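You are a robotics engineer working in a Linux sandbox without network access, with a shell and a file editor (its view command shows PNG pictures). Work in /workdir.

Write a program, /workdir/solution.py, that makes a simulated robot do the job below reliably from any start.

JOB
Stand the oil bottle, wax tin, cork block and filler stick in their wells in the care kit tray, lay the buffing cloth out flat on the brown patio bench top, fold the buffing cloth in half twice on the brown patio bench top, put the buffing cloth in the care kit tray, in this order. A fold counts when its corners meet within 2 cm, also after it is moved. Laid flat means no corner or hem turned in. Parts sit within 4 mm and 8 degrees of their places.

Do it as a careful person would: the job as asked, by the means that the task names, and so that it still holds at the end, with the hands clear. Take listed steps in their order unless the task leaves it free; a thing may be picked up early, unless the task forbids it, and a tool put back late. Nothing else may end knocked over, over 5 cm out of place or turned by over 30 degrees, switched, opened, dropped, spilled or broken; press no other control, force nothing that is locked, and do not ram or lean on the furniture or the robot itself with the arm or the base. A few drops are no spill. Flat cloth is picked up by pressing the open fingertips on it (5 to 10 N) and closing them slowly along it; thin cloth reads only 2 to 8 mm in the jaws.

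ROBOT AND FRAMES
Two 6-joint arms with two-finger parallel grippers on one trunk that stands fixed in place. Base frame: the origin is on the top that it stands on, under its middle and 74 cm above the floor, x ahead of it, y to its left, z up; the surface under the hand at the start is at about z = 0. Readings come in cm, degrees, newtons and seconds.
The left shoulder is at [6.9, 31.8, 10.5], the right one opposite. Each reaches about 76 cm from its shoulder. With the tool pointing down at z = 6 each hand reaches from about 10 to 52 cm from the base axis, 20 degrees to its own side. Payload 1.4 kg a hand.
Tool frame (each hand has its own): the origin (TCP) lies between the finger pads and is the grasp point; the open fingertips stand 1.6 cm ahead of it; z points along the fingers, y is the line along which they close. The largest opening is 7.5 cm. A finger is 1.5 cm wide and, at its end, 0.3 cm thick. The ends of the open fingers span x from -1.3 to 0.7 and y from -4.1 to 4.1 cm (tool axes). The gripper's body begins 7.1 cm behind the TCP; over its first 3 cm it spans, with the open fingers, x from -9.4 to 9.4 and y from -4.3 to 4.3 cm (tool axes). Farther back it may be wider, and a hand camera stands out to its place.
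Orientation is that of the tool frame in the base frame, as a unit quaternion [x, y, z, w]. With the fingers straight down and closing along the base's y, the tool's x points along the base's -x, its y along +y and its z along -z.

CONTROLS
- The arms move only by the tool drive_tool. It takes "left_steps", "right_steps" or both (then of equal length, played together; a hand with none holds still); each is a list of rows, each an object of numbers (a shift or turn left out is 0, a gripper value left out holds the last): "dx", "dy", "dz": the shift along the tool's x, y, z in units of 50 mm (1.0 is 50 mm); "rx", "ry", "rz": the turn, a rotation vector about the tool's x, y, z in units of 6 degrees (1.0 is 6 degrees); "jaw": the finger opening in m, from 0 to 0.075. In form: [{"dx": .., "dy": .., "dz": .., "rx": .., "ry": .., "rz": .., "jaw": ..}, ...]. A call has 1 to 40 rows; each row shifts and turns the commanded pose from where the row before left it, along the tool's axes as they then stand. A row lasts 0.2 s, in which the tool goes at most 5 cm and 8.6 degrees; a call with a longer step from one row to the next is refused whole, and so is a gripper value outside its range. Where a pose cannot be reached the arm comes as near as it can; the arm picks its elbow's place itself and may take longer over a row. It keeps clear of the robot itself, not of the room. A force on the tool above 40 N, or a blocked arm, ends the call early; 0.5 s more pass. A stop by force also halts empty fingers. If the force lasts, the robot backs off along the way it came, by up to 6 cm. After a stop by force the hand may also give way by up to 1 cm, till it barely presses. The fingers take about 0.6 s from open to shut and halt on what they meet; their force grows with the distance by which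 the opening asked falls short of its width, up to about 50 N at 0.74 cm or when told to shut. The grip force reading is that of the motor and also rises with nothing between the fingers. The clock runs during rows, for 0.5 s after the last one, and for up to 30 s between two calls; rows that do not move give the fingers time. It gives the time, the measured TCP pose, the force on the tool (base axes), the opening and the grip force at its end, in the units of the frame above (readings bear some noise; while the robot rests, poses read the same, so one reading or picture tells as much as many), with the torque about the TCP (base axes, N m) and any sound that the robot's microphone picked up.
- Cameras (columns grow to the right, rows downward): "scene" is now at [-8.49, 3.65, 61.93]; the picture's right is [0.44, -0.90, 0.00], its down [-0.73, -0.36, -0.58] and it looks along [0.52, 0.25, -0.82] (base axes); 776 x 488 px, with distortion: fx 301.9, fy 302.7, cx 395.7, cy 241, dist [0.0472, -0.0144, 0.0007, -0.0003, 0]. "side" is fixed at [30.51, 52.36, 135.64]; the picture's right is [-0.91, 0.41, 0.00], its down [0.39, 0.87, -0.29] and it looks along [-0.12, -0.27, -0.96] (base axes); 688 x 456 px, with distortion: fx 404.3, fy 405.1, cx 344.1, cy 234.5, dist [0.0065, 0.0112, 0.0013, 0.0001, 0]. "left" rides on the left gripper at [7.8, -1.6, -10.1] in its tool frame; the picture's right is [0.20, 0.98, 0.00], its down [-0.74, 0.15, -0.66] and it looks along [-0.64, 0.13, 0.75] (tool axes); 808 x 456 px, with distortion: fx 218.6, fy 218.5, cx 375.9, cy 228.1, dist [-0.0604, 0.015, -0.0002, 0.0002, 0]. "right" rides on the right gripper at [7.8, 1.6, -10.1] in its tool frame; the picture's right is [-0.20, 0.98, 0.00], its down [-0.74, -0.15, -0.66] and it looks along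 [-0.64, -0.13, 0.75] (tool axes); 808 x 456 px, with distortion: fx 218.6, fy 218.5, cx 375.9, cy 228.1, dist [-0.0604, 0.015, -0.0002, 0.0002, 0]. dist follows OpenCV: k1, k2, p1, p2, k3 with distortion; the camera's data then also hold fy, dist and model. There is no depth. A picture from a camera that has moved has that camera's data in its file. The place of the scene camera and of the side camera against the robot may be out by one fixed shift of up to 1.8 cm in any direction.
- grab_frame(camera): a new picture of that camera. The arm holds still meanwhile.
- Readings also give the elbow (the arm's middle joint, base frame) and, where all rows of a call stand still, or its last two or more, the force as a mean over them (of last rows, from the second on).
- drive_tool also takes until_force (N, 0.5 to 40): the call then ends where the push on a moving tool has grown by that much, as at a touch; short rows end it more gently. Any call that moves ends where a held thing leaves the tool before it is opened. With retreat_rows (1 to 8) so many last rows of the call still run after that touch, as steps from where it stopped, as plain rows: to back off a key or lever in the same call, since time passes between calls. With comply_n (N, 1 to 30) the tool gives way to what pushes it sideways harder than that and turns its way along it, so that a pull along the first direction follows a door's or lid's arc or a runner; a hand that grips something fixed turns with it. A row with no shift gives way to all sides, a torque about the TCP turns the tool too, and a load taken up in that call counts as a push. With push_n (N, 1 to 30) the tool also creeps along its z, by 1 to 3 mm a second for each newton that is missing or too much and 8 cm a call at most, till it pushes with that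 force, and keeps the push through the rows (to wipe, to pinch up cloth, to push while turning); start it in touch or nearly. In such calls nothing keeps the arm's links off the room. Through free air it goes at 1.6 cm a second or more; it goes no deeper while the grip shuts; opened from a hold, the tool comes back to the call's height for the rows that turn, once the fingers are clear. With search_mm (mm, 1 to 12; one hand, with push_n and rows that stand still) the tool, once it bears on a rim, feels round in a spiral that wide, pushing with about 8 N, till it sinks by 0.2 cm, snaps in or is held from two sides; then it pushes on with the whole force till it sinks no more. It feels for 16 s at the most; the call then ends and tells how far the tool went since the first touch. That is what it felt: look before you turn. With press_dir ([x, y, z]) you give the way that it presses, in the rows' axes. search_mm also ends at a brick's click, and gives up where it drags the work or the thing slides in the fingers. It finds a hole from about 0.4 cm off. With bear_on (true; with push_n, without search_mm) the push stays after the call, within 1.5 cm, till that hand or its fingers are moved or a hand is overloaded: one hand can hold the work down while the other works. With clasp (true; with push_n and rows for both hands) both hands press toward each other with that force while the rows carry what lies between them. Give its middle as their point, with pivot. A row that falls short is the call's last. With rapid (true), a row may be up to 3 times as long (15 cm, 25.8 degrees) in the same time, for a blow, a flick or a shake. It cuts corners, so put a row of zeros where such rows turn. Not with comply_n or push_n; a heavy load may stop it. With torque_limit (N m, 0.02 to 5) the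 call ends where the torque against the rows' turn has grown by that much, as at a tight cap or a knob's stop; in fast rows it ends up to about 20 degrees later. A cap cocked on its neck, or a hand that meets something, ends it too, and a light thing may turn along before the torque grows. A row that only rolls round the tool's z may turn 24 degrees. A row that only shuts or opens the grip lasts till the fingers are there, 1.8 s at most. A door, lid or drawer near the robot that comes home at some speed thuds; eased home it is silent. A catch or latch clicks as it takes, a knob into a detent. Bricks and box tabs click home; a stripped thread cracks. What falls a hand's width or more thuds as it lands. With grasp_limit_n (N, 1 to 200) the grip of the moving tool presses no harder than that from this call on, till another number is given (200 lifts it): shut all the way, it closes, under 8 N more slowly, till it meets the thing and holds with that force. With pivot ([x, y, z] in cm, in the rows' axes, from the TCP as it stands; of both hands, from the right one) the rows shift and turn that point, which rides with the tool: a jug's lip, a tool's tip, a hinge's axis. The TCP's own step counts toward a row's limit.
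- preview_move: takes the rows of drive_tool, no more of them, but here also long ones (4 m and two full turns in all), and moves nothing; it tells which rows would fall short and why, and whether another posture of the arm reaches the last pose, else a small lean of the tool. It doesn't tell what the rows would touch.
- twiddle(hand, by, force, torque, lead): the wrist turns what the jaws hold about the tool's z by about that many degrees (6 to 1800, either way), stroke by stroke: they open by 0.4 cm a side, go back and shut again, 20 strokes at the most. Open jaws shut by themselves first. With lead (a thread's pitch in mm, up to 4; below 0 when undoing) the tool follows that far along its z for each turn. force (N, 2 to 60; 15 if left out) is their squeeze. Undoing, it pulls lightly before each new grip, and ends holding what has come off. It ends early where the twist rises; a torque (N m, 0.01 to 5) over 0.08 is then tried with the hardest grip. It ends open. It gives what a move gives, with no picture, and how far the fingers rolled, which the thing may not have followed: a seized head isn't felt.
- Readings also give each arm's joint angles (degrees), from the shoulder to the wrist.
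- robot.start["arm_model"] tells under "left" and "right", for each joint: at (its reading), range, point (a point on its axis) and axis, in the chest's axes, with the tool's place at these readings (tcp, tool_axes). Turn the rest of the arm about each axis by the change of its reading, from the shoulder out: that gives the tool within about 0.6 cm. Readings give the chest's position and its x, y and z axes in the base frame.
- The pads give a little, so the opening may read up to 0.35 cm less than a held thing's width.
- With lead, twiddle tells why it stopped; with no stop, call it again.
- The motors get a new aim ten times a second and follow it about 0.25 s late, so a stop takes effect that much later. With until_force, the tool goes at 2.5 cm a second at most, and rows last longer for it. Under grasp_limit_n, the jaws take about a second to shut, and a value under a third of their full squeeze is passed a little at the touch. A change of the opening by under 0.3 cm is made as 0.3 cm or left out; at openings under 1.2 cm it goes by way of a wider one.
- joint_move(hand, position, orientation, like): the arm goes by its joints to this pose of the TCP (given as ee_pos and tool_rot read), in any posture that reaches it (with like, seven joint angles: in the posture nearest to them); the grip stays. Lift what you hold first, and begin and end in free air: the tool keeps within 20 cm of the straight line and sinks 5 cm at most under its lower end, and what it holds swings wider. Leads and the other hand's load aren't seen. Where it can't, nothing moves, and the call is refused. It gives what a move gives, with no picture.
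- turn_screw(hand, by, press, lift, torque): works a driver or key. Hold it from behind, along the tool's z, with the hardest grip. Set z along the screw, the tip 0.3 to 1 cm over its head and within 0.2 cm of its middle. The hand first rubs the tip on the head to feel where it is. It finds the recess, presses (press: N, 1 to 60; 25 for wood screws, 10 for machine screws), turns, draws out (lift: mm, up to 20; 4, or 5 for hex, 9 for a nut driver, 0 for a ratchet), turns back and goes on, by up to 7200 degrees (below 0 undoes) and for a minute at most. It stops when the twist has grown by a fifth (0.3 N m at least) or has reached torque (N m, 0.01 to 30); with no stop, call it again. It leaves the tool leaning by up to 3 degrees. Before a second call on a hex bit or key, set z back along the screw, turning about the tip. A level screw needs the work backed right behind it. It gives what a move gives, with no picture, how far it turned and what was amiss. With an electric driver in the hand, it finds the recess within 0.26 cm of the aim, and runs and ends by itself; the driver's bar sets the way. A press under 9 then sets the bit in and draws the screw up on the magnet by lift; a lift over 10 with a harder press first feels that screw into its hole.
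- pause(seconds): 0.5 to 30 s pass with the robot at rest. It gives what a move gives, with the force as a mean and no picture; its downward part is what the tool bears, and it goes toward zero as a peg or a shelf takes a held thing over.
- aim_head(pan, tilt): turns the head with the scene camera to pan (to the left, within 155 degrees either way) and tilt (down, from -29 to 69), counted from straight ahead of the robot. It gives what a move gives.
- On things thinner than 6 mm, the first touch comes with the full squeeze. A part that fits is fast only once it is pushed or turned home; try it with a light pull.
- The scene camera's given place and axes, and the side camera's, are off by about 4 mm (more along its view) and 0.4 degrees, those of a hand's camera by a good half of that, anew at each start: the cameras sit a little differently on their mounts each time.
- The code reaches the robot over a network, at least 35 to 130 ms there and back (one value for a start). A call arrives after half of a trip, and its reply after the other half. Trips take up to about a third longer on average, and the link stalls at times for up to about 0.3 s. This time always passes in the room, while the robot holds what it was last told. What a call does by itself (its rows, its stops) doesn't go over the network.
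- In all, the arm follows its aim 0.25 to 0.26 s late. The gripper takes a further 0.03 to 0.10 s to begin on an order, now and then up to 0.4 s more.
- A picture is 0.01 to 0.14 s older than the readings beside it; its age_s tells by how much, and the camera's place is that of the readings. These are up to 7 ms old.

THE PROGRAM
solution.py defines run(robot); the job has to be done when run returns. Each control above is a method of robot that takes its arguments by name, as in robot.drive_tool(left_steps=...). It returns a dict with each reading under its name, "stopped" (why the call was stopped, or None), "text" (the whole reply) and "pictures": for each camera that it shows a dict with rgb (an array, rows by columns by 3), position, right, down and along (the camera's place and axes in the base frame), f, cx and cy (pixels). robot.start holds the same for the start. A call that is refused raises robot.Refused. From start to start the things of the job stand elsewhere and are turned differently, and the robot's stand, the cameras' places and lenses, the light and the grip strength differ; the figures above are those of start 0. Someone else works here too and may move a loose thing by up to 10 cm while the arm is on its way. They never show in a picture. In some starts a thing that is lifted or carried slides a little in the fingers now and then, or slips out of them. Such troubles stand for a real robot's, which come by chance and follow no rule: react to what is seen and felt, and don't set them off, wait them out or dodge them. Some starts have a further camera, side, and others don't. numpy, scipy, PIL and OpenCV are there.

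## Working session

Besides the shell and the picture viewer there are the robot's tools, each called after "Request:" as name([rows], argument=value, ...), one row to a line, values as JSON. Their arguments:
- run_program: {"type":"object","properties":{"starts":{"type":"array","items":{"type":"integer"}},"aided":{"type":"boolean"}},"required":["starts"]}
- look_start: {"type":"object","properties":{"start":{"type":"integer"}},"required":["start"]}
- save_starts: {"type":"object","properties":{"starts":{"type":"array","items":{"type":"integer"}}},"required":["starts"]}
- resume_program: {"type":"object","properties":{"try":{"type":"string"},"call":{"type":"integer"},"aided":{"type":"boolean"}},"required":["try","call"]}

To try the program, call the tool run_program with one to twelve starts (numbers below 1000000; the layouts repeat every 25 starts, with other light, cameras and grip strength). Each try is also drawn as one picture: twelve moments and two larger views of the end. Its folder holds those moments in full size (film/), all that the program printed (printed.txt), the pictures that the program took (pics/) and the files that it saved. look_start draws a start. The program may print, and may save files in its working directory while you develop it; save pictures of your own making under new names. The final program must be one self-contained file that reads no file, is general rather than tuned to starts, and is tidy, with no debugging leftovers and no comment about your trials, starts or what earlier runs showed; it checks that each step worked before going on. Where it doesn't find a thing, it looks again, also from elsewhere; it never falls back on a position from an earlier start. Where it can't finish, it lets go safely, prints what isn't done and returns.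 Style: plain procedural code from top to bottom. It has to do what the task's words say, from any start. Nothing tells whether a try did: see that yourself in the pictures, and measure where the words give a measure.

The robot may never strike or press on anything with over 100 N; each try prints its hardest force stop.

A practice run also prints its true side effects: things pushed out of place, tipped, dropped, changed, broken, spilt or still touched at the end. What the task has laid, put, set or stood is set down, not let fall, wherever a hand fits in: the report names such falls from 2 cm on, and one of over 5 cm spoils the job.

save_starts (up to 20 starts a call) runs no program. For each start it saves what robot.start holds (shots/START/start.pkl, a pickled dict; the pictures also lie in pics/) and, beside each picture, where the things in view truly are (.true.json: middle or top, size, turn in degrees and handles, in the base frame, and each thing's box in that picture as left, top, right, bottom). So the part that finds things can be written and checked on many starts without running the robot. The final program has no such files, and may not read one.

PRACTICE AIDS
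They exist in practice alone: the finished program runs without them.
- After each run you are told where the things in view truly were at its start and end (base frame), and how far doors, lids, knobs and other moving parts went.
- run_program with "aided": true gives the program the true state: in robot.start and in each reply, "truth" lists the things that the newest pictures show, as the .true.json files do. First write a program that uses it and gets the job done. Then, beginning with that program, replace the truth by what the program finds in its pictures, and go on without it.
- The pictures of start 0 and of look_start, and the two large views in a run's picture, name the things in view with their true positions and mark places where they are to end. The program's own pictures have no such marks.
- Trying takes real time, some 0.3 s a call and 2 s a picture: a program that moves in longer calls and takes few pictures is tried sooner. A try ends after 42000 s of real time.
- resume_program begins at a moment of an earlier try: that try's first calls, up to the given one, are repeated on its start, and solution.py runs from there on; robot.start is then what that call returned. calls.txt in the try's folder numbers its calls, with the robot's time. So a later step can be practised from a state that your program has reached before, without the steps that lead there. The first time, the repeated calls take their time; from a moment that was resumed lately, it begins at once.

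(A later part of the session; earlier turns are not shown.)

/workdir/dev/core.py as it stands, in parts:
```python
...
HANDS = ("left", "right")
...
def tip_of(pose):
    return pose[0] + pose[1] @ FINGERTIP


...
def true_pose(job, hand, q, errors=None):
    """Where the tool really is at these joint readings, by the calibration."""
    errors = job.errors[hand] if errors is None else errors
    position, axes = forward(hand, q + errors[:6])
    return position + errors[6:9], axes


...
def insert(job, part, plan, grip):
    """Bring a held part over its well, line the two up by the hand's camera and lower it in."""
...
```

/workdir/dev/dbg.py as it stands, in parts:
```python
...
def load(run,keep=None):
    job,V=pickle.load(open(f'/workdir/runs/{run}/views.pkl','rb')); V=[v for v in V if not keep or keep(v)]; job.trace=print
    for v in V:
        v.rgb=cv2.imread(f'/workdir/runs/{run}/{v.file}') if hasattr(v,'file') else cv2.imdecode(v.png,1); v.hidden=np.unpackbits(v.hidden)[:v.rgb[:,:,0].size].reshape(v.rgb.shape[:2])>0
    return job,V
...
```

```bash
cd /workdir/dev/src; cat 62_parts.py 64_stand.py; cat ../lg.sh ../build.py ../show.py ../raw.py; cat /workdir/runs/095_start108/log.txt
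```

```text
# --------------------------------------------------------------------------- planning how to move a part


def seat_pose(job, part):
    return compose(job.tray, (at_height(part.seat, TRAY_FLOOR), np.eye(3)))


def is_seated(job, part):
    place = job.places[part.name]
    return norm(place[0] - seat_pose(job, part)[0]) < 0.6 and place[1][2, 2] > math.cos(math.radians(7))


def above(pose, height):
    return pose[0] + height * UP, pose[1]


def backed_off(pose, distance):
    return pose[0] - distance * pose[1][:, 2], pose[1]


def grip_pose(part, place, spin, pitch):
    """The tool's pose with the middle of the pads on a part's axis; spin and pitch are in the part's own frame."""
    axes = attitude(spin, pitch)
    pad, lowest = axes @ (-0.3, 0, max(0.7, 2.05 - part.size[-1])), (finger_corners(1, 0) @ axes.T)[:, 2].min()
    return compose(place, (np.array([-pad[0], -pad[1], part.grip - lowest]), axes))


def way_out(part, pitch):
    """How far the open hand has to back off from a grip to be clear of the part."""
    cosine, sine = np.abs(direction(pitch))
    return (part.height - part.grip) * cosine + part.size[0] * sine + 2.0


def best_grip(job, hand, part, place, side, pitch, slack):
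    """The cost and spin of the roomiest grip on a part at a place, of those that the arm can take and lift.

    side tells across which of a block's sides the jaws close, slack how much wider than the part they open.
    """
    askew = (0, 12, -12) if slack > RELEASE_SLACK else (0,)
    spins = [(spin, 0) for spin in range(0, 360, 12)] if len(part.size) == 1 else [
        (90 * side + turn + off, abs(off) / 2) for turn in (0, 180) for off in askew]
    opening, options = min(7.5, 2 * part.size[-1 - side] + slack), []
    for spin, cost in spins:
        pose = grip_pose(part, place, spin, pitch)
        poses = [pose, (pose[0] + at_height(direction(bearing(hand, pose[0])), 5), pose[1]),
                 *(backed_off(pose, share * way_out(part, pitch)) for share in (0.5, 1))]
        lowest = min(place_points(pose, finger_corners(way, opening))[:, 2].min() for way in (1, -1))
        if lowest > ground_level(job, pose[0]) % TRAY_HEIGHT - 0.25 and all(joints_for(job, hand, pose, 5) is not None for pose in poses):
            room = clearance(job, hand, poses, opening).min()
            if room > 0.05:
                tilt, roll = math.degrees(math.acos(min(1.0, -pose[1][2, 2]))), joints_for(job, hand, pose)[5]
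                options.append((cost + 4 / min(room + 0.6, 3) + (roll / 70) ** 2 + (tilt / 23) ** 2, spin))
    return min(options, default=(math.inf, None))


def plan_move(job, part, place, goals):
    """The easiest way for one hand to take a part from its place to one of these poses, or None."""
    plans = []
    pitches = range(-20, 45, 4) if place[1][2, 2] > 0.7 else [way * pitch for way in (1, -1) for pitch in range(42, 133, 6)]
    for hand, side, pitch in itertools.product(HANDS, range(len(part.size)), pitches):
        cost, spin = best_grip(job, hand, part, place, side, pitch, min(GRIP_SLACK, 2 * part.size[-1]))
        for goal in goals if spin is not None else ():
            goal_cost, goal_spin = best_grip(job, hand, part, goal, side, pitch, RELEASE_SLACK)
            if goal_spin is not None:
                tried = sum(old.hand == hand and abs(old.pitch - pitch) < 5 for old in job.failed_plans)
                plans.append(SimpleNamespace(
                    cost=cost + goal_cost + side + 1.5 * tried, hand=hand, span=2 * part.size[-1 - side], place=place, spin=spin, pitch=pitch,
                    goal=goal, goal_axes=grip_pose(part, goal, goal_spin, pitch)[1], way_out=way_out(part, pitch)))
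    return min(plans, key=lambda plan: plan.cost, default=None)


def free_spots(job):
    """Points of the bench with much room round them, near enough for both arms."""
    spots = grid_points((24, 38), (-21, 0), 3).reshape(-1, 3)
    room = np.min([distance_to(thing, spots) for thing in obstacles(job)], axis=0)
    return spots[np.argsort(np.linalg.norm(spots - ARM_BASE["left"], axis=1) - 4 * np.minimum(room, 9))[:2]]


def plan_part(job, part):
    """The next move for a part: into its well if that is easy, else to a handier place on the bench."""
    place = job.places.pop(part.name)
    plan = plan_move(job, part, place, [seat_pose(job, part)]) if place[1][2, 2] > 0.7 else None
    if not plan or plan.cost > 11.5:
        spots = free_spots(job)
        plan = (plan_move(job, part, place, [(spot, rot_z(bearing("left", spot))) for spot in spots]) or plan
                or plan_move(job, part, place, [lying_pose(part, spots[0], yaw) for yaw in (30, 210)]))
    job.places[part.name] = place
    if not plan:
        raise Trouble("it is out of reach")
    return plan
# --------------------------------------------------------------------------- standing the parts in their wells


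def lift(job, hand, height):
    carry(job, {hand: [tip_of(tool(job, hand)) + height * UP]}, step=1.5)


def refit(job, view, part, place, shift, tilt, turn):
    """A part's pose and its agreement with a picture, searched about a place on the ground."""
    middle = place_points(place, UP * part.height / 2)
    return fit_part(job, view, part, place, (middle, np.eye(3)), (shift, shift, min(shift, 0.4), tilt, tilt, turn))


def pick(job, part, plan):
    """Look at the part from just above it, grip it and lift it; gives its pose in the tool's frame."""
    hand, opening = plan.hand, min(7.5, plan.span + min(GRIP_SLACK, 2 * part.size[-1]))
    hover = backed_off(grip_pose(part, plan.place, plan.spin, plan.pitch), plan.way_out)
    travel(job, {hand: backed_off(hover, 1)}, {hand: opening})
    come_to(job, {hand: hover})
    view = look(job, hand)
    place, agreement = max((refit(job, view, part, plan.place, shift, 0.5, 3) for shift in (0.4, 0.8)), key=lambda fit: fit[1])
    job.trace("hover", round(agreement, 2), place[0] - plan.place[0])
    if agreement < 0.45:
        raise Trouble(f"the {part.name} isn't where it was")
    pose = grip_pose(part, place, plan.spin, plan.pitch)
    come_to(job, {hand: backed_off(pose, 2.0)})
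    come_to(job, {hand: pose})
    set_jaws(job, {hand: [plan.span + 0.6, plan.span + 0.6, 0]}, grasp_limit_n=GRIP_FORCE)
    if abs(width(job, hand) - plan.span) > 0.7:
        raise Trouble(f"the fingers missed the {part.name}")
    grip = compose(invert(tool(job, hand)), (place[0], place[1] @ rot_z(wrap(plan.spin, 90) * (len(part.size) == 2))))
    grip[0][1] = 0
    del job.places[part.name]
    job.load[hand] = place_points(grip, part_hull(part))
    lift(job, hand, 4.5)
    return see_held(job, hand, part, grip)


def see_held(job, hand, part, grip):
    """The pose of a held part in the tool's frame: near to what it was, unless it has clearly slid or swung."""
    view, frame = look(job, hand), tool(job, hand)
    pads = backed_off(frame, -0.5)[0], rot_z(heading(frame[1][:, 1]) - 90)
    fits = [(*fit_part(job, view, part, compose(frame, grip), pads, spread), doubt) for spread, doubt in (
        ((0.15, 0.1, 0.12, 0.6, 0.8, 1), 0), ((0.15, 0.1, 0.9, 0.6, 1.5, 1), 0.06), ((0.2, 0.1, 0.2, 0.6, 12, 1), 0.15))]
    pose, agreement, _ = max(fits, key=lambda fit: fit[1] - fit[2])
    job.trace("held", np.array([fit[1] for fit in fits]), place_points(invert(frame), pose[0]) - grip[0], rotvec(frame[1].T @ pose[1] @ grip[1].T))
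    if agreement < 0.3 or width(job, hand) < part.size[-1]:
        raise Trouble(f"the {part.name} doesn't show between the fingers")
    grip = compose(invert(frame), pose)
    job.load[hand] = place_points(grip, part_hull(part))
    return grip


def see_seat(job, hand, part, grip):
    """Where a held part's seat is by the hand's camera, in that arm's own reckoning."""
    view = look(job, hand)
    hide_part(view, part, compose(tool(job, hand), grip))
    for other in PARTS:
        if other.name in job.places:
            hide_part(view, other, job.places[other.name])
    believed = view.pose
    if not fit_to_tray(view, job.tray, (0.5, 0.7)):
        raise Trouble("the tray isn't where it was")
    return compose(believed, compose(invert(view.pose), seat_pose(job, part)))


def release(job, plan):
    """Open the fingers a little and back off from the part that they held."""
    hand, pose = plan.hand, tool(job, plan.hand)
    set_jaws(job, {hand: [plan.span + RELEASE_SLACK] * 3})
    job.load[hand] = np.zeros((0, 3))
    glide(job, {hand: [backed_off(pose, plan.way_out)]}, 1.0)


def tool_over(part, goal, grip, axes):
    """The tool's pose that puts a part, held with this grip, at a goal, with the tool as near to these axes as can be."""
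    turn = heading(goal[1].T @ axes[:, 1]) - heading(grip[1][1])
    turn = turn if len(part.size) == 1 else 180 * round(turn / 180)
    return compose((goal[0], goal[1] @ rot_z(turn)), invert(grip))


def set_down(job, part, plan, grip):
    """Put a held part down on the bench."""
    hand = plan.hand
    travel(job, {hand: above(tool_over(part, plan.goal, grip, plan.goal_axes), 5)})
    pose = tool_over(part, plan.goal, see_held(job, hand, part, grip), plan.goal_axes)
    come_to(job, {hand: above(pose, 1.5)})
    glide(job, {hand: [above(pose, -0.6)]}, 0.8)
    release(job, plan)
    job.places[part.name] = plan.goal


def lower(job, hand, pose):
    """Take a part down to its seat, circling a little if it bears on the rim; tells whether it got there."""
    def height():
        job.trace("down", tool(job, hand)[0] - pose[0])
        return (tool(job, hand)[0] - pose[0])[2]

    glide(job, {hand: [above(pose, 0.4)]}, 0.6)
    for radius in (0.2, 0.4):
        if height() > 1.1:
            ring = [at_height(radius * direction(angle), 0.3) for angle in range(0, 360, 45)] + [0.3 * UP]
            follow(job, {hand: [must_reach(job, hand, (pose[0] + offset, pose[1])) for offset in ring]})
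    if height() < 1.35:
        glide(job, {hand: [above(pose, -0.4)]}, 0.6)
    return height() < 0.9


def insert(job, part, plan, grip):
    """Bring a held part over its well, line the two up by the hand's camera and lower it in."""
    hand, lip = plan.hand, RACK_TOP - TRAY_FLOOR
    for short, high in ((12, 6), (16, 8), (8, 8), (14, 8)):
        # The grip is checked short of the well, whose rim could be taken for the part's foot.
        position, axes = above(tool_over(part, plan.goal, grip, plan.goal_axes), high)
        travel(job, {hand: within_reach(job, hand, (position - at_height(short * direction(bearing(hand, position)), 0), axes))})
        grip = see_held(job, hand, part, grip)
        travel(job, {hand: above(tool_over(part, plan.goal, grip, plan.goal_axes), 5)})
        for height in (lip + 1.6, lip + 0.7, lip + 0.5, None):
            seat = see_seat(job, hand, part, grip)
            pose = tool_over(part, seat, grip, plan.goal_axes)
            off = place_points(invert(seat), compose(tool(job, hand), grip)[0])
            job.trace("off", off, rotvec(seat[1].T @ tool(job, hand)[1] @ grip[1]))
            if height is None or (norm(off[:2]) < 0.16 and off[2] < lip + 1.0):
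                break
            come_to(job, {hand: above(pose, height)})
        if lower(job, hand, pose):
            release(job, plan)
            job.places[part.name] = seat_pose(job, part)
            return
        lift(job, hand, 6)
    raise Trouble(f"the {part.name} doesn't go into its well")


def follow_tray(job, view):
    """Keep track of the tray, should it have been moved."""
    for part in PARTS:
        if part.name in job.places:
            hide_part(view, part, job.places[part.name])
    seen_from = view.pose
    match = fit_to_tray(view, job.tray, (0.5, 0.5), (6, 4, 3, 2))
    view.pose = seen_from
    tray = tray_in_view(match, job.tray) if match else spot_tray(view)
    view.hidden[:] = False
    if not tray:
        raise Trouble("the tray isn't in sight")
    job.trace("tray", tray[0] - job.tray[0])
    for part in PARTS:
        if part.name in job.places and is_seated(job, part):
            job.places[part.name] = compose(tray, compose(invert(job.tray), job.places[part.name]))
    job.tray = tray


def find_part(job, view, part):
    """A part's pose in a picture: where it was last known, else in its well, else anywhere; or None."""
    for guess in filter(None, (job.places.get(part.name), seat_pose(job, part))):
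        place, agreement = refit(job, view, part, guess, 0.15, 0.5, 2)
        score = likeness(job, view, bench_colours(job, view), part, place[0][None], place[1], 1)[0]
        job.trace("known", part.name, round(agreement, 2), round(score, 2))
        if agreement > 0.5 and score > 0.25:
            return place
    return spot_part(job, view, part) or (spot_part(job, view, part, lying=True) if len(part.size) == 1 else None)


def survey(job, needed):
    """Look where the tray and the parts are now; if the needed one doesn't show, look from elsewhere."""
    park(job)
    view = look_towards(job, (42, 10))
    follow_tray(job, view)
    places = {part.name: find_part(job, view, part) for part in PARTS}
    for target in ((35, -25), (35, 35)):
        places[needed.name] = places[needed.name] or find_part(job, look_towards(job, target), needed)
    job.places = {name: place for name, place in places.items() if place}
    if needed.name not in job.places:
        raise Trouble(f"the {needed.name} isn't in sight")


def let_go_safely(job, plan):
    """After a mishap, put down what the hand still holds on a free spot, and get the hand clear."""
    hand = plan.hand
    if len(job.load[hand]) and width(job, hand) > 1:
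        lift(job, hand, 7)
        spot = free_spots(job)[0]
        axes = rot_z(bearing(hand, spot) - bearing(hand, tool(job, hand)[0])) @ tool(job, hand)[1]
        load = job.load[hand] @ axes.T
        pose = spot - at_height(load.mean(0), load[:, 2].min()), axes
        travel(job, {hand: within_reach(job, hand, above(pose, 5))})
        carry(job, {hand: [tip_of(above(pose, -0.6))]}, {hand: axes}, 0.8)
    job.load[hand] = np.zeros((0, 3))
    set_jaws(job, {hand: [max(width(job, hand), min(7.5, plan.span + RELEASE_SLACK))] * 3})
    carry(job, {hand: [tip_of(backed_off(tool(job, hand), plan.way_out))]}, step=1.5)


def stand_in_well(job, part):
    """Move a part till it is seen to stand in its well."""
    plan, problem, job.failed_plans = None, "it keeps coming out", []
    for _ in range(12):
        try:
            if plan:
                job.failed_plans.append(plan)
                let_go_safely(job, plan)
            plan = None
            survey(job, part)
            if is_seated(job, part):
                return
            plan = plan_part(job, part)
            direct = norm(plan.goal[0] - seat_pose(job, part)[0]) < 1
            job.trace("plan", part.name, direct, plan.hand, round(plan.cost, 1), plan.pitch, plan.spin, plan.span, plan.place[0], plan.place[1][:, 2])
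            (insert if direct else set_down)(job, part, plan, pick(job, part, plan))
            plan = None
        except Trouble as trouble:
            job.trace("TROUBLE", trouble)
            problem = trouble
    raise Trouble(f"the {part.name} isn't in its well: {problem}")
#!/bin/bash
for r in "$@"; do for f in /workdir/runs/$r*/log.txt; do grep -v -e '  press' -e 'CLOTH f1' -e '  quad' -e KEEP -e '34.7 34.7' $f | sed 's/tips \[[^]]*\]/tip/' | cut -c1-190; done; done
import glob,sys
src='\n\n'.join(open(f).read().rstrip('\n')+'\n' for f in sorted(glob.glob('/workdir/dev/src/*.py')))
open('/workdir/dev/core.py','w').write(src)
if 'final' in sys.argv: open('/workdir/solution.py','w').write(src)
"""show.py run[,run] [tagfilter] : top views of the logged scene/side pictures"""
import sys; sys.path.insert(0,'/workdir/dev')
from dbg import *
from mont import mont
import glob
def top(v,xs=(5,65),ys=(-58,12),cell=.22,z=0.2):
    G=grid_points(xs,ys,cell,z)[::-1,::-1]; im=sample(v.rgb.astype(np.float32),project(v,G)).astype(np.uint8)[:,:,::-1].copy()
    t=v.truth.get('buffing cloth')
    if t:
        for k,p in enumerate(t['own_corners']):
            p=on_plane(v,project(v,np.array(p,float)),z); c=(int((G[0,0,1]-p[1])/cell),int((G[0,0,0]-p[0])/cell)); cv2.circle(im,c,2,(0,0,255),-1); cv2.putText(im,str(k),(c[0]+3,c[1]),0,.4,(255,0,0),1)
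    for h,p in getattr(v,'spots',{}).items():
        a,b=[tip_of(p)+s*2*p[1][:,1] for s in (1,-1)]; cv2.line(im,*[(int((G[0,0,1]-q[1])/cell),int((G[0,0,0]-q[0])/cell)) for q in (a,b)],(0,160,0) if h=='left' else (255,0,255),2)
    return im
if __name__=='__main__':
    ims=[];lab=[]; tags=sys.argv[2].split(',') if len(sys.argv)>2 else None
    for d in sorted(sum([glob.glob(f'/workdir/runs/{r}*') for r in sys.argv[1].split(',')],[])):
        run=d.split('/')[-1]; job,V=load(run,lambda v:v.tag)
        for v in V:
            if v.tag and (not tags or any(v.tag.startswith(t) for t in tags)):
                if v.cam=='side': v.pose=v.given[0]+job.scene_error[:3],v.given[1]
                ims.append(top(v) if v.cam not in HANDS else cv2.resize(v.rgb[20:340,170:580,::-1],(319,273))); lab.append(run[9:]+' '+v.tag)
    mont(ims,int(sys.argv[3]) if len(sys.argv)>3 else min(5,len(ims)),float(sys.argv[4]) if len(sys.argv)>4 else 1,'/workdir/dev/m1.png',lab)
"""raw.py run tags cols scale [crop x0,y0,x1,y1]: the logged pictures as they are, true corners marked"""
from show import *
ims=[];lab=[]; tags=sys.argv[2].split(','); crop=eval(sys.argv[5]) if len(sys.argv)>5 else None
for d in sorted(sum([glob.glob(f'/workdir/runs/{r}*') for r in sys.argv[1].split(',')],[])):
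    run=d.split('/')[-1]; job,V=load(run,lambda v:v.tag)
    for v in V:
        if v.tag and any(v.tag.startswith(t) for t in tags):
            im=v.rgb[:,:,::-1].copy(); t=v.truth.get('buffing cloth')
            for k,p in enumerate(t['own_corners']):
                c=tuple(int(x) for x in project(v,np.array(p,float))); cv2.circle(im,c,1,(0,0,255),-1); cv2.putText(im,str(k),(c[0]+5,c[1]),0,.35,(255,0,0),1)
            if crop: im=im[crop[1]:crop[3],crop[0]:crop[2]]
            else: im=cv2.resize(im,(776,460))
            ims.append(im); lab.append(run[9:]+' '+v.tag)
mont(ims,int(sys.argv[3]),float(sys.argv[4]),'/workdir/dev/m1.png',lab)
VARIANT pre=3.5
CLOTH f1  [[23.0, -34.7, 0.1], [23.6, -35.3, 0.1], [55.1, -20.8, 1.0], [54.8, -19.9, 0.1]] 0.5 t 573.2 calls 3
  quad [[48.900001525878906, -5.699999809265137], [16.200000762939453, -19.899999618530273], [24.299999237060547, -35.599998474121094], [56.400001525878906, -20.0]] sides [35.7 17.7 35.6 16.1] gaps [0.1 2.2 0.8 0.4]
  pairs [ 0.8  1.3 34.7 34.8 35.  35.1]
aim left [0.06 1.83 0.11] [ 0.09 -0.94 -0.15] 24 0.3
aim right [ 1.34  0.55 -0.03] [ 0.06 -0.24 -0.72] 48 0.4
  press {'left': 8} (array([-0.2, -0. ,  0.1]), [0.2, 1.0, 10.7])
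  press {'left': 4} (array([-0.1, -0. ,  0.1]), [-0.4, 0.7, 8.8])
  pinch left [ 33.1 -15.9] yaw -63 tilt 30 off [-0.1 -0.1  0.2] w 0.41
  press {'right': 13} (array([-0.2, -0.2, -0.1]), [3.4, 1.7, 16.6])
  fast w [0.41]
PAIRS hang [ 1.  -0.9  1.8] [ 2.  -0.8  0.9] [ 1.  -0.2  0.3] z [3.4 5.2 4.3 3.7] tips [48.7 -9.5 19. ] [ 49.6 -22.1  19.1] w [0.26, 0.41] 
PAIRS laid [-3.3 -1.8  0.1] [ 0.6 -1.4  0.6] [ 0.6 -0.1  0. ] z [0.1 0.2 0.7 0.1] tips [ 28.5 -11.9   5.9] [ 29.  -24.1   5.7] w [0.26, 0.38] 
CLOTH f2  [[42.7, -23.7, 0.1], [39.5, -25.5, 0.2], [43.1, -25.1, 0.8], [43.4, -23.8, 0.1]] 0.26 t 628.2 calls 31
  quad [[43.400001525878906, -7.699999809265137], [24.899999618530273, -8.600000381469727], [25.299999237060547, -25.600000381469727], [44.400001525878906, -24.899999618530273]] sides [18.5 17.  19.2 17.2] gaps [0.7 1.1 0.3 0.7]
  pairs [0.7 1.5 1.6 3.7 3.7 4.3]
PAIRS end [-3.2 -1.8  0.1] [ 0.4 -1.4  0.7] [ 0.7 -0.1  0. ] z [0.1 0.2 0.8 0.1] tips [23.4 55.2 22.5] [ 16.4 -58.5  22.5] w [3.97, 4.0] 
KEEP quarter calls 32 t 628.2
```

```bash
cd /workdir; cat > dev/queue.txt <<'E'
H=17,way=-24,end=(26,-11),path=((.93,15),(.65,13),(.42,9.5),(.25,5.5),(0,4))
H=18,way=-24,end=(26,-11),path=((.95,15.5),(.75,13),(.55,9),(.35,5),(.2,3),(0,3))
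H=18,way=21,end=(48,-9),lean=0
E
cp dev/x_f2.py solution.py
```

```text
(no output)
```

Request:
resume_program(try="089_start108", call=281, aided=true)

```text
start 108: the program ran to its end; ended at 633 s after 32 calls; force stops 0; side effects: none; picture: runs/096_start108/film.png
truly, at the start (base frame, cm): worktop oil bottle middle [42.6, 29.3, 5.2], turned 31.0 degrees; wax tin middle [42.1, -13.8, 1.9], turned 126.0 degrees; cork block middle [50.9, 5.6, 1.9], turned 99.0 degrees; filler stick middle [49.2, 17.9, 3.4], turned 178.0 degrees; buffing cloth middle [1.6, 58.6, 2.2], its own corners [[14.3, 62.4, 0.4], [2.4, 64.9, 0.1], [-9.1, 63.7, 0.1], [-3.6, 49.6, 0.1]], 21% lying open; brown patio bench top top [22.0, -20.0, 0.0], turned -90.0 degrees; care kit tray top [23.6, 12.0, 0.6], turned -90.0 degrees; care kit tray middle [27.5, 12.0, 1.8], turned 90.0 degrees
truly, at the end (base frame, cm): worktop oil bottle middle [39.5, 3.4, 5.8], turned -77.0 degrees; wax tin middle [39.6, 9.8, 2.5], turned 128.0 degrees; cork block middle [39.6, 17.0, 2.5], turned -90.0 degrees; filler stick middle [39.7, 21.9, 4.0], turned -169.0 degrees; buffing cloth middle [32.1, -16.5, 0.6], its own corners [[41.6, -22.5, 0.1], [38.8, -24.6, 0.1], [42.4, -24.9, 0.7], [42.2, -23.9, 0.1]], 27% lying open; brown patio bench top top [22.0, -20.0, 0.0], turned -90.0 degrees; care kit tray top [23.5, 12.0, 0.6], turned -90.0 degrees; care kit carton middle [-0.5, -66.0, 5.5], turned 96.0 degrees
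```

Request:
resume_program(try="089_start108", call=281, aided=true)

```text
start 108: the program ran to its end; ended at 630 s after 32 calls; force stops 0; side effects: none; picture: runs/097_start108/film.png
truly, at the start (base frame, cm): worktop oil bottle middle [42.6, 29.3, 5.2], turned 31.0 degrees; wax tin middle [42.1, -13.8, 1.9], turned 126.0 degrees; cork block middle [50.9, 5.6, 1.9], turned 99.0 degrees; filler stick middle [49.2, 17.9, 3.4], turned 178.0 degrees; buffing cloth middle [1.6, 58.6, 2.2], its own corners [[14.3, 62.4, 0.4], [2.4, 64.9, 0.1], [-9.1, 63.7, 0.1], [-3.6, 49.6, 0.1]], 21% lying open; brown patio bench top top [22.0, -20.0, 0.0], turned -90.0 degrees; care kit tray top [23.6, 12.0, 0.6], turned -90.0 degrees; care kit tray middle [27.5, 12.0, 1.8], turned 90.0 degrees
truly, at the end (base frame, cm): worktop oil bottle middle [39.5, 3.4, 5.8], turned -77.0 degrees; wax tin middle [39.6, 9.8, 2.5], turned 128.0 degrees; cork block middle [39.6, 17.0, 2.5], turned -90.0 degrees; filler stick middle [39.7, 21.9, 4.0], turned -169.0 degrees; buffing cloth middle [32.7, -16.6, 0.6], its own corners [[41.6, -23.3, 0.1], [39.6, -24.8, 0.1], [43.1, -24.3, 0.5], [42.8, -23.5, 0.1]], 27% lying open; brown patio bench top top [22.0, -20.0, 0.0], turned -90.0 degrees; care kit tray top [23.5, 12.0, 0.6], turned -90.0 degrees; care kit carton middle [-0.5, -66.0, 5.5], turned 96.0 degrees
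```

```bash
cd /workdir; dev/lg.sh 096 097; cd dev; python3 raw.py 095,096,097 hang,rhang,laid,f2 4 0.55
```

```text
VARIANT H=17,way=-24,end=(26,-11),path=((.93,15),(.65,13),(.42,9.5),(.25,5.5),(0,4))
  pairs [ 0.8  1.3 34.7 34.8 35.  35.1]
aim left [0.3  2.03 0.12] [ 0.05 -0.55 -0.04] 22 0.4
aim right [ 1.36  0.55 -0.06] [ 0.08 -0.28 -0.65] 49 0.3
  pinch left [ 32.9 -16.1] yaw -62 tilt 30 off [-0.   0.   0.2] w 0.41
  fast w [0.7]
PAIRS hang [-0.7 -1.4  1.9] [ 1.6 -0.2  0.7] [ 0.7 -0.2  0.4] z [1.4 3.3 2.1 1.8] tip [ 50.3 -21.7  17.3] w [0.26, 0.41] 
PAIRS laid [-2.8 -2.1  0. ] [ 0.8 -2.4  0.6] [ 0.6 -1.4  0. ] z [0.1 0.1 0.7 0.1] tip [ 27.  -24.1   4.4] w [0.26, 0.41] 
CLOTH f2  [[41.6, -22.5, 0.1], [38.8, -24.6, 0.1], [42.4, -24.9, 0.7], [42.2, -23.9, 0.1]] 0.27 t 632.5 calls 31
  pairs [1.2 1.5 2.6 3.5 3.5 3.7]
PAIRS end [-2.8 -2.1  0. ] [ 0.8 -2.4  0.6] [ 0.6 -1.4  0. ] z [0.1 0.1 0.7 0.1] tip [ 16.5 -58.6  22.2] w [3.97, 4.0] 
VARIANT H=18,way=-24,end=(26,-11),path=((.95,15.5),(.75,13),(.55,9),(.35,5),(.2,3),(0,3))
  pairs [ 0.8  1.3 34.7 34.8 35.  35.1]
aim left [0.05 1.77 0.02] [ 0.12 -0.89 -0.13] 25 0.4
aim right [ 1.32  0.56 -0.03] [ 0.06 -0.23 -0.69] 49 0.4
  pinch left [ 33.2 -15.8] yaw -62 tilt 30 off [0.1 0.1 0.2] w 0.41
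  fast w [0.41]
PAIRS hang [ 0.8 -0.8  1.9] [ 1.9 -1.   1. ] [ 1.  -0.2  0.3] z [2.5 4.4 3.5 2.8] tip [ 50.3 -21.7  18.2] w [0.26, 0.41] 
PAIRS laid [-2.  -1.5  0. ] [ 1.5 -1.   0.4] [ 1.2 -0.2  0. ] z [0.1 0.1 0.5 0.1] tip [ 27.  -24.2   3.3] w [0.26, 0.38] 
CLOTH f2  [[41.6, -23.3, 0.1], [39.6, -24.8, 0.1], [43.1, -24.3, 0.5], [42.8, -23.5, 0.1]] 0.27 t 629.3 calls 31
  pairs [0.9 1.2 1.8 2.5 3.5 3.6]
PAIRS end [-2.  -1.5  0. ] [ 1.5 -1.   0.4] [ 1.2 -0.2  0. ] z [0.1 0.1 0.5 0.1] tip [ 16.6 -58.6  22.2] w [3.97, 4.0] 
```

View /workdir/dev/m1.png

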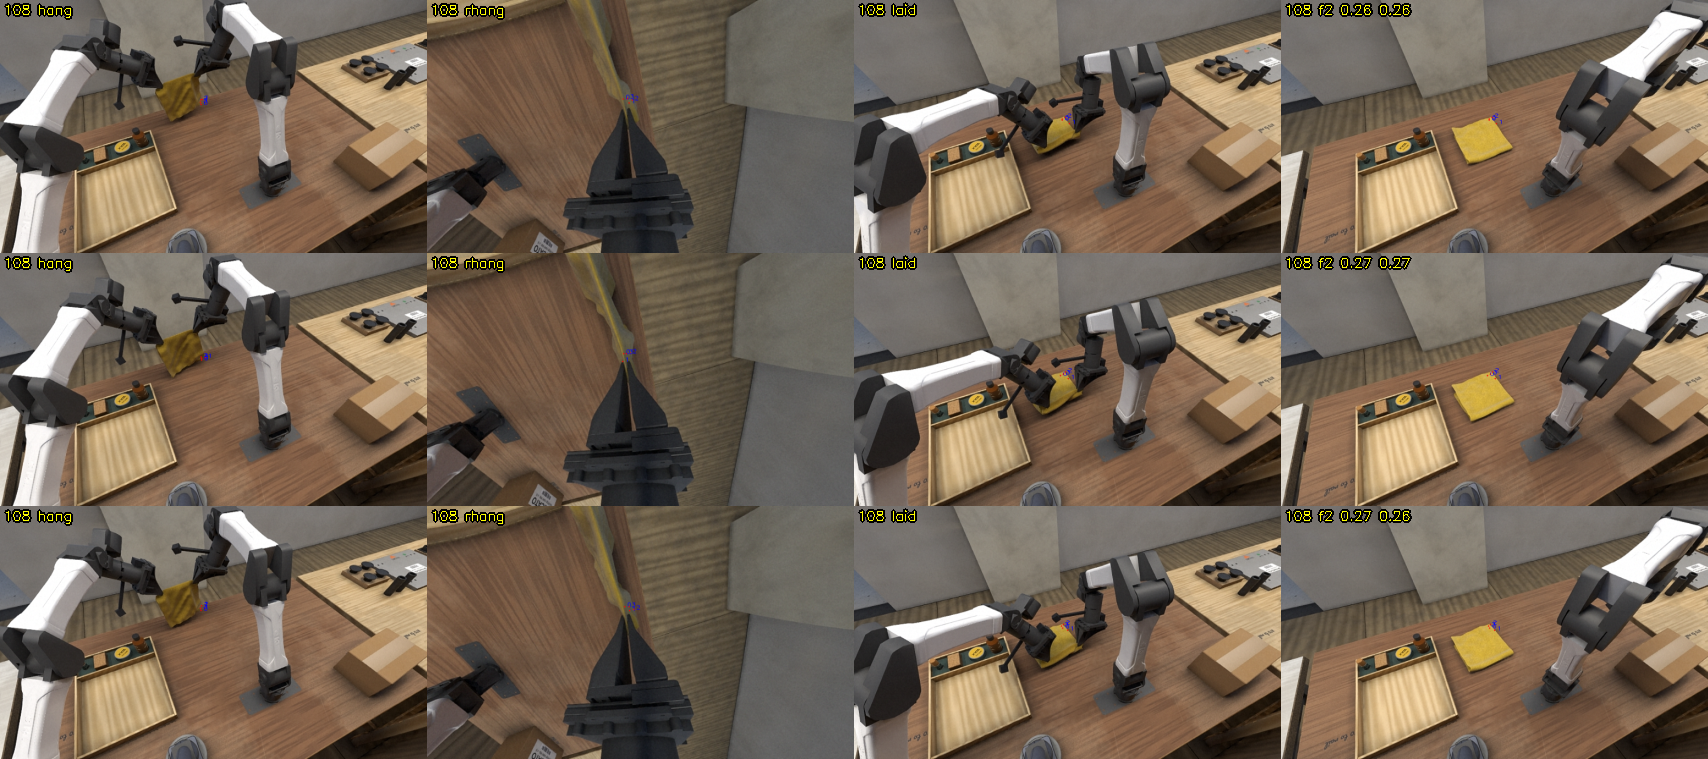

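```bash
cd /workdir/dev; python3 raw.py 095,097 hang,laid,f2 3 3 250,110,450,300; python3 - <<'E'
import sys; sys.path.insert(0,'/workdir/dev')
from dbg import *
job,V=load('097_start108')
for v in V: print(v.cam,v.tag,v.truth['buffing cloth']['own_corners'], [ (tip_of(true_pose(job,h,v.arms[h])).round(1), true_pose(job,h,v.arms[h])[1][:,2].round(2)) for h in HANDS])
print(V[0].truth['buffing cloth'])
E
```

```text
scene f1 0.5 0.49 [[23.0, -34.7, 0.1], [23.6, -35.3, 0.1], [55.1, -20.8, 1.0], [54.8, -19.9, 0.1]] [(array([23.1, 54.7, 22.7]), array([ 0.28,  0.4 , -0.87])), (array([ 16.4, -58.7,  23. ]), array([ 0.18, -0.48, -0.86]))]
left  [[23.0, -34.7, 0.1], [23.6, -35.3, 0.1], [55.1, -20.8, 1.0], [54.8, -19.9, 0.1]] [(array([ 32.6, -13.7,   3.3]), array([ 0.22, -0.44, -0.87])), (array([ 39.1, -26. ,   4. ]), array([-0.1 ,  0.17, -0.98]))]
right  [[23.0, -34.7, 0.1], [23.6, -35.3, 0.1], [55.1, -20.8, 1.0], [54.8, -19.9, 0.1]] [(array([ 32.6, -13.7,   3.3]), array([ 0.22, -0.44, -0.87])), (array([ 39.1, -26.1,   4. ]), array([-0.1 ,  0.17, -0.98]))]
scene hang [[51.1, -23.8, 2.5], [51.9, -24.6, 4.4], [53.0, -24.8, 3.5], [52.1, -24.0, 2.8]] [(array([49.7, -9.5, 17.9]), array([ 0.11, -0.81, -0.58])), (array([ 50.3, -21.7,  18.2]), array([ 0.18,  0.3 , -0.94]))]
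right rhang [[51.0, -23.8, 2.5], [51.8, -24.6, 4.4], [52.9, -24.8, 3.5], [52.0, -24.0, 2.8]] [(array([49.7, -9.5, 17.9]), array([ 0.11, -0.81, -0.58])), (array([ 50.4, -21.8,  18.2]), array([ 0.18,  0.3 , -0.94]))]
scene laid [[41.6, -23.3, 0.1], [39.6, -24.8, 0.1], [43.1, -24.3, 0.5], [42.8, -23.5, 0.1]] [(array([ 26.5, -12.1,   3.6]), array([-0.23, -0.56, -0.8 ])), (array([ 27. , -24.2,   3.3]), array([-0.35,  0.21, -0.91]))]
right rlaid [[41.6, -23.3, 0.1], [39.6, -24.8, 0.1], [43.1, -24.3, 0.5], [42.8, -23.5, 0.1]] [(array([ 26.5, -12.1,   3.6]), array([-0.23, -0.56, -0.8 ])), (array([ 27. , -24.3,   3.2]), array([-0.35,  0.2 , -0.92]))]
scene f2 0.27 0.26 [[41.6, -23.3, 0.1], [39.6, -24.8, 0.1], [43.1, -24.3, 0.5], [42.8, -23.5, 0.1]] [(array([23.6, 55.3, 22.4]), array([ 0.3 ,  0.4 , -0.87])), (array([ 16.6, -58.6,  22.2]), array([ 0.18, -0.45, -0.87]))]
scene end [[41.6, -23.3, 0.1], [39.6, -24.8, 0.1], [43.1, -24.3, 0.5], [42.8, -23.5, 0.1]] [(array([23.6, 55.3, 22.4]), array([ 0.3 ,  0.4 , -0.87])), (array([ 16.6, -58.6,  22.2]), array([ 0.18, -0.45, -0.87]))]
{'name': 'buffing cloth', 'centre': [35.6, -20.3, 0.3], 'corners': [[55.1, -20.8, 1.0], [47.7, -4.9, 1.3], [15.9, -20.2, 1.5], [23.6, -35.3, 0.1]], 'top_z': 1.5, 'own_corners': [[23.0, -34.7, 0.1], [23.6, -35.3, 0.1], [55.1, -20.8, 1.0], [54.8, -19.9, 0.1]], 'lies_open': 0.5}
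```

View /workdir/dev/m1.png

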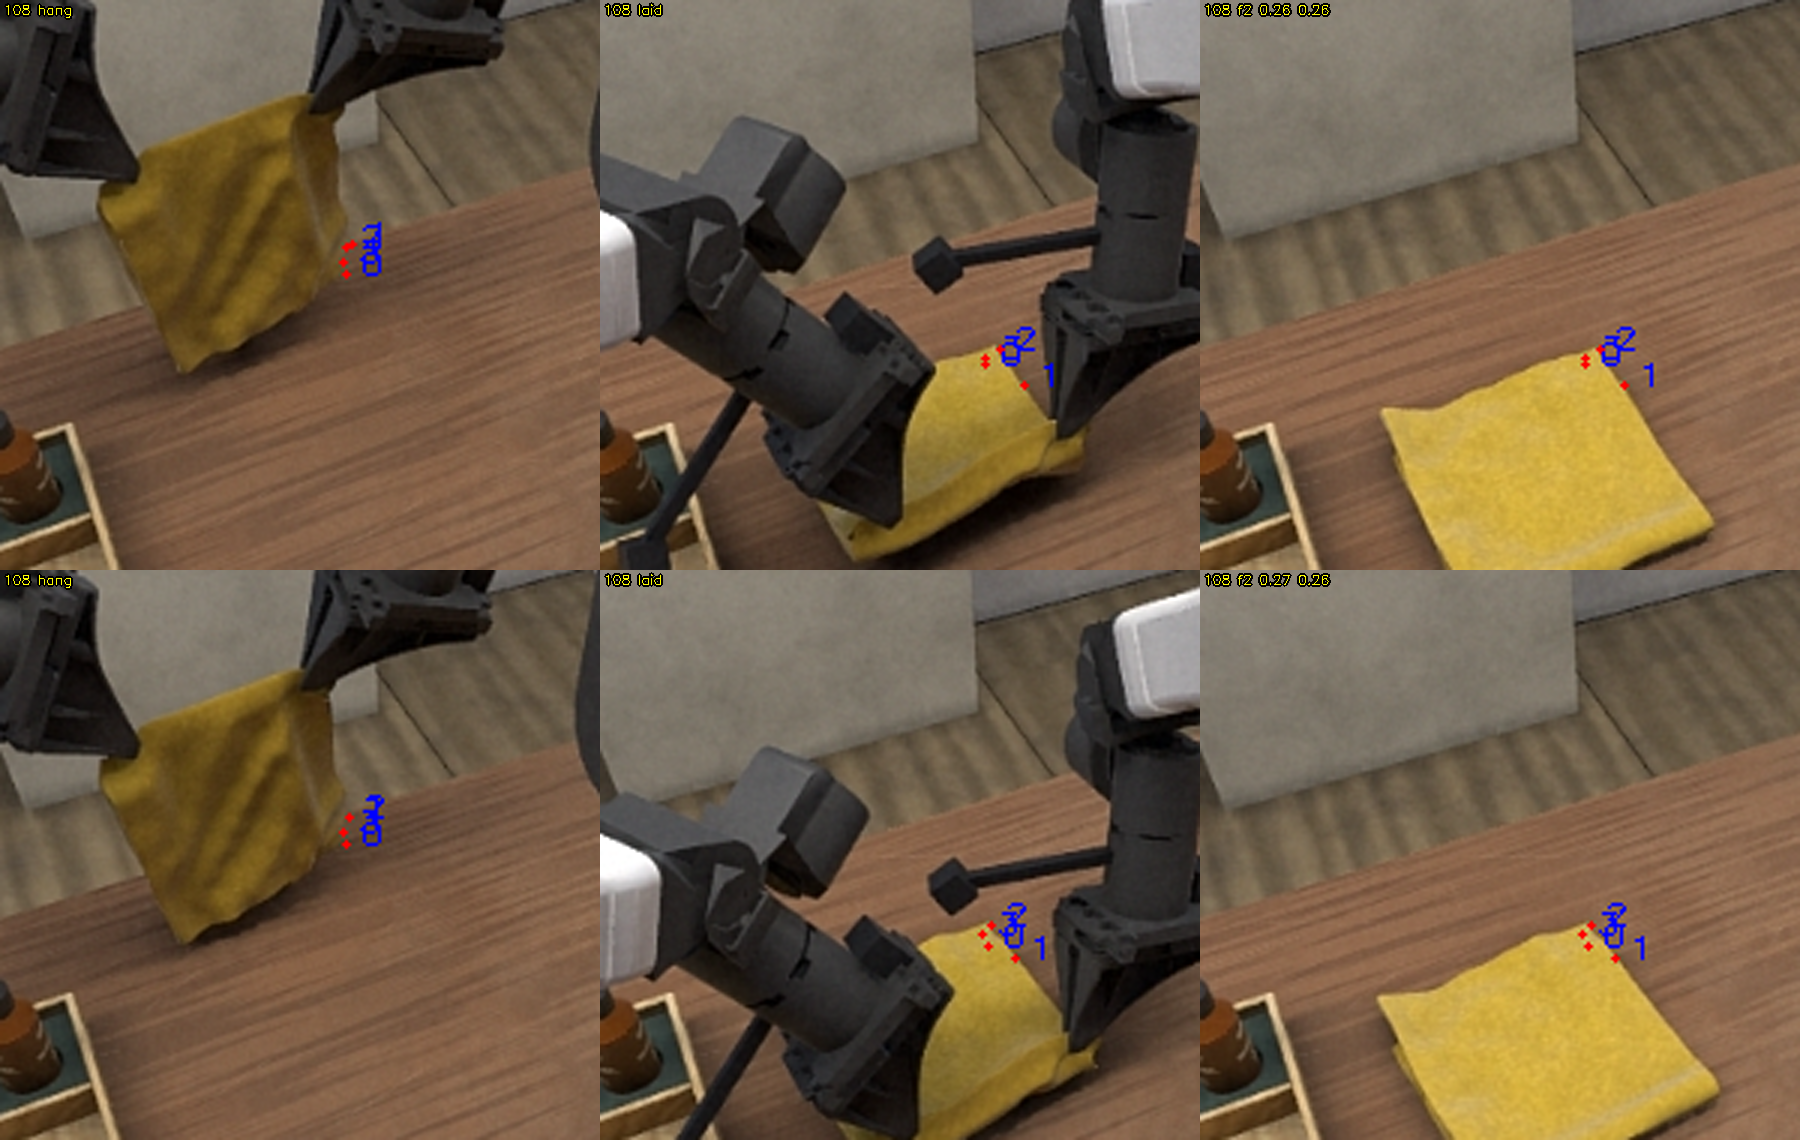

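```bash
cd /workdir; cat > dev/queue.txt <<'E'
lean=-50,H=17.5,way=-24,end=(28,-11),path=((.95,15.5),(.75,13),(.55,9),(.35,5),(.2,3.5),(0,3.5))
lean=-50,H=17.5,way=-24,end=(28,-11),path=((.95,15.5),(.75,13),(.55,9),(.35,5),(.2,3.5),(0,3.5)),fast=(),force=(8,9),pre=2.5
E
cd dev; cat t66.py | head -30; python3 t66.py "lean=-50,H=17.5,way=-24,end=(28,-11),path=((.95,15.5),(.75,13),(.55,9),(.35,5),(.2,3.5),(0,3.5))" | tail -20
```

```text
import sys; sys.path.insert(0,'/workdir/dev')
from fake import *
import x_f2
x_f2.log=print
job=pickle.load(open('/workdir/runs/053_start108/views.pkl','rb'))[0]; job.trace=print; job.hook=lambda n:print(n,len(job.robot.rows))
for h in HANDS: job.q[h]=must_reach(job,h,rest_pose(job,h))
Fake(job)
def mk(c,yaw):
    shape=shape_of([np.array(c)+rot_z(yaw)[:2,:2]@p for p in ((8.7,17.5),(-8.7,17.5),(-8.7,-17.5),(8.7,-17.5))]); shape.quad=four_sides(shape); return shape
V=SimpleNamespace(**{**x_f2.DEF,**eval('dict(%s)'%sys.argv[1])})
try: x_f2.turn(job,mk((33.5,-23),0),V); park(job); x_f2.fold2(job,mk(np.array(V.to)-(1,0),V.turn+3),V)
except Trouble as e: print('T',e)
for r in job.robot.rows: print(r[-1].round(1),r[:,6:9].min(0).round(1))
[ 30.5 -11.    3.   30.5 -35.    3.   11.5   5.2   7.7   0.    0. ] [11.5  3.9  7.7]
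[ 30.2  -9.9  -1.6  30.2 -34.7  -0.4  12.1   3.    4.2   3.4   1. ] [11.6  3.   4.2]
[ 46.8 -11.3  -3.   23.  -23.3  -0.4  12.    0.8   4.2  21.6   1.3] [12.   0.8  4. ]
[ 46.8 -11.3   3.   23.  -23.3   5.6  12.4   5.4   8.4  25.5   1.3] [12.   1.3  4.8]
[ 23.6  55.2  22.6  16.5 -58.9  22.6  47.1  15.5  15.4  30.   30. ] [12.4  3.1  8.5]
[ 32.9 -14.5   4.   38.8 -27.    4.    4.2   4.7   7.7  30.   12. ] [3.9 3.4 7.7]
[ 32.9 -14.5   1.6  38.8 -27.    4.    4.9   2.6   7.7  30.   12. ] [4.3 2.6 7.7]
[ 31.  -11.2  -3.9  38.8 -27.    4.    4.2  -0.1   7.7  20.5  12. ] [ 4.1 -0.3  7.7]
[ 31.  -11.2  -3.9  38.8 -27.    4.    4.2  -0.1   7.7  20.5  12. ] [ 4.2 -0.1  7.7]
[ 32.  -12.9  -2.   38.8 -27.    4.    4.1   0.4   7.7  25.3  12. ] [ 4.1 -0.   7.7]
[ 32.  -12.9  -2.   38.8 -27.    4.    4.1   0.4   7.7  25.3  12. ] [4.1 0.4 7.7]
[ 32.9 -14.5   3.5  38.8 -27.    4.    4.3   4.2   7.7  30.   12. ] [4.2 0.5 7.7]
[ 32.9 -14.5   3.5  38.8 -27.    1.6   4.2   4.2   5.3  30.   12. ] [4.2 4.2 5.3]
[ 32.9 -14.5   3.5  38.2 -28.6  -2.7   4.6   4.2   1.1  30.    9.2] [4.2 4.2 1.1]
[ 32.9 -14.5   3.5  38.2 -28.6  -2.7   4.6   4.2   1.2  30.    9.2] [4.6 4.2 1.2]
[ 32.9 -14.5   7.   39.1 -27.4   7.    4.5   7.5  10.7  30.   12. ] [4.5 4.2 1.7]
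[ 51.9  -8.9  17.5  53.2 -23.2  17.5   4.    6.9  18.   56.2  51. ] [ 3.9  6.1 11.3]
[ 28.  -11.    3.5  29.3 -25.3   3.5   8.9   0.6   5.6  56.2  32.4] [4.  0.6 5.5]
[ 28.  -11.    3.5  29.3 -25.3   3.5   8.9   0.6   4.7  56.2  32.4] [8.9 0.6 4.7]
[ 28.  -11.    9.5  29.3 -25.3   9.5   8.7   6.2   9.9  56.2  32.4] [8.7 1.1 5.3]
```

```bash
cd /workdir; cat > dev/queue.txt <<'E'
lean=-50,H=17.5,way=-22,end=(30,-12),path=((.95,15.5),(.75,13),(.55,9),(.35,5.5),(.2,4.5),(0,4.5))
lean=-50,H=17.5,way=-22,end=(30,-12),path=((.95,15.5),(.75,13),(.55,9),(.35,5.5),(.2,4.5),(0,4.5)),fast=(),force=(8,9),pre=2.5
E
```

```text
(no output)
```

Request:
resume_program(try="089_start108", call=281, aided=true)

```text
start 108: the program ran to its end; ended at 633 s after 32 calls; force stops 0; side effects: none; picture: runs/098_start108/film.png
truly, at the start (base frame, cm): worktop oil bottle middle [42.6, 29.3, 5.2], turned 31.0 degrees; wax tin middle [42.1, -13.8, 1.9], turned 126.0 degrees; cork block middle [50.9, 5.6, 1.9], turned 99.0 degrees; filler stick middle [49.2, 17.9, 3.4], turned 178.0 degrees; buffing cloth middle [1.6, 58.6, 2.2], its own corners [[14.3, 62.4, 0.4], [2.4, 64.9, 0.1], [-9.1, 63.7, 0.1], [-3.6, 49.6, 0.1]], 21% lying open; brown patio bench top top [22.0, -20.0, 0.0], turned -90.0 degrees; care kit tray top [23.6, 12.0, 0.6], turned -90.0 degrees; care kit tray middle [27.5, 12.0, 1.8], turned 90.0 degrees
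truly, at the end (base frame, cm): worktop oil bottle middle [39.5, 3.4, 5.8], turned -77.0 degrees; wax tin middle [39.6, 9.8, 2.5], turned 128.0 degrees; cork block middle [39.6, 17.0, 2.5], turned -90.0 degrees; filler stick middle [39.7, 21.9, 4.0], turned -169.0 degrees; buffing cloth middle [35.7, -17.8, 0.6], its own corners [[45.1, -24.2, 0.1], [42.6, -26.3, 0.1], [45.7, -25.5, 0.8], [46.0, -24.5, 0.1]], 27% lying open; brown patio bench top top [22.0, -20.0, 0.0], turned -90.0 degrees; care kit tray top [23.5, 12.0, 0.6], turned -90.0 degrees; care kit carton middle [-0.5, -66.0, 5.5], turned 96.0 degrees
```

Request:
resume_program(try="089_start108", call=281, aided=true)

```text
start 108: the program ran to its end; ended at 631 s after 32 calls; force stops 0; side effects: ck cloth is still touched; picture: runs/099_start108/film.png
truly, at the start (base frame, cm): worktop oil bottle middle [42.6, 29.3, 5.2], turned 31.0 degrees; wax tin middle [42.1, -13.8, 1.9], turned 126.0 degrees; cork block middle [50.9, 5.6, 1.9], turned 99.0 degrees; filler stick middle [49.2, 17.9, 3.4], turned 178.0 degrees; buffing cloth middle [1.6, 58.6, 2.2], its own corners [[14.3, 62.4, 0.4], [2.4, 64.9, 0.1], [-9.1, 63.7, 0.1], [-3.6, 49.6, 0.1]], 21% lying open; brown patio bench top top [22.0, -20.0, 0.0], turned -90.0 degrees; care kit tray top [23.6, 12.0, 0.6], turned -90.0 degrees; care kit tray middle [27.5, 12.0, 1.8], turned 90.0 degrees
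truly, at the end (base frame, cm): worktop oil bottle middle [39.5, 3.4, 5.8], turned -77.0 degrees; wax tin middle [39.6, 9.8, 2.5], turned 128.0 degrees; cork block middle [39.6, 17.0, 2.5], turned -90.0 degrees; filler stick middle [39.7, 21.9, 4.0], turned -169.0 degrees; buffing cloth middle [36.2, -17.7, 0.7], its own corners [[45.6, -24.4, 0.1], [44.1, -25.8, 0.1], [46.2, -24.9, 1.0], [46.4, -23.7, 0.1]], 26% lying open; brown patio bench top top [22.0, -20.0, 0.0], turned -90.0 degrees; care kit tray top [23.5, 12.0, 0.6], turned -90.0 degrees; care kit tray middle [27.5, 12.0, 1.8], turned 90.0 degrees
```

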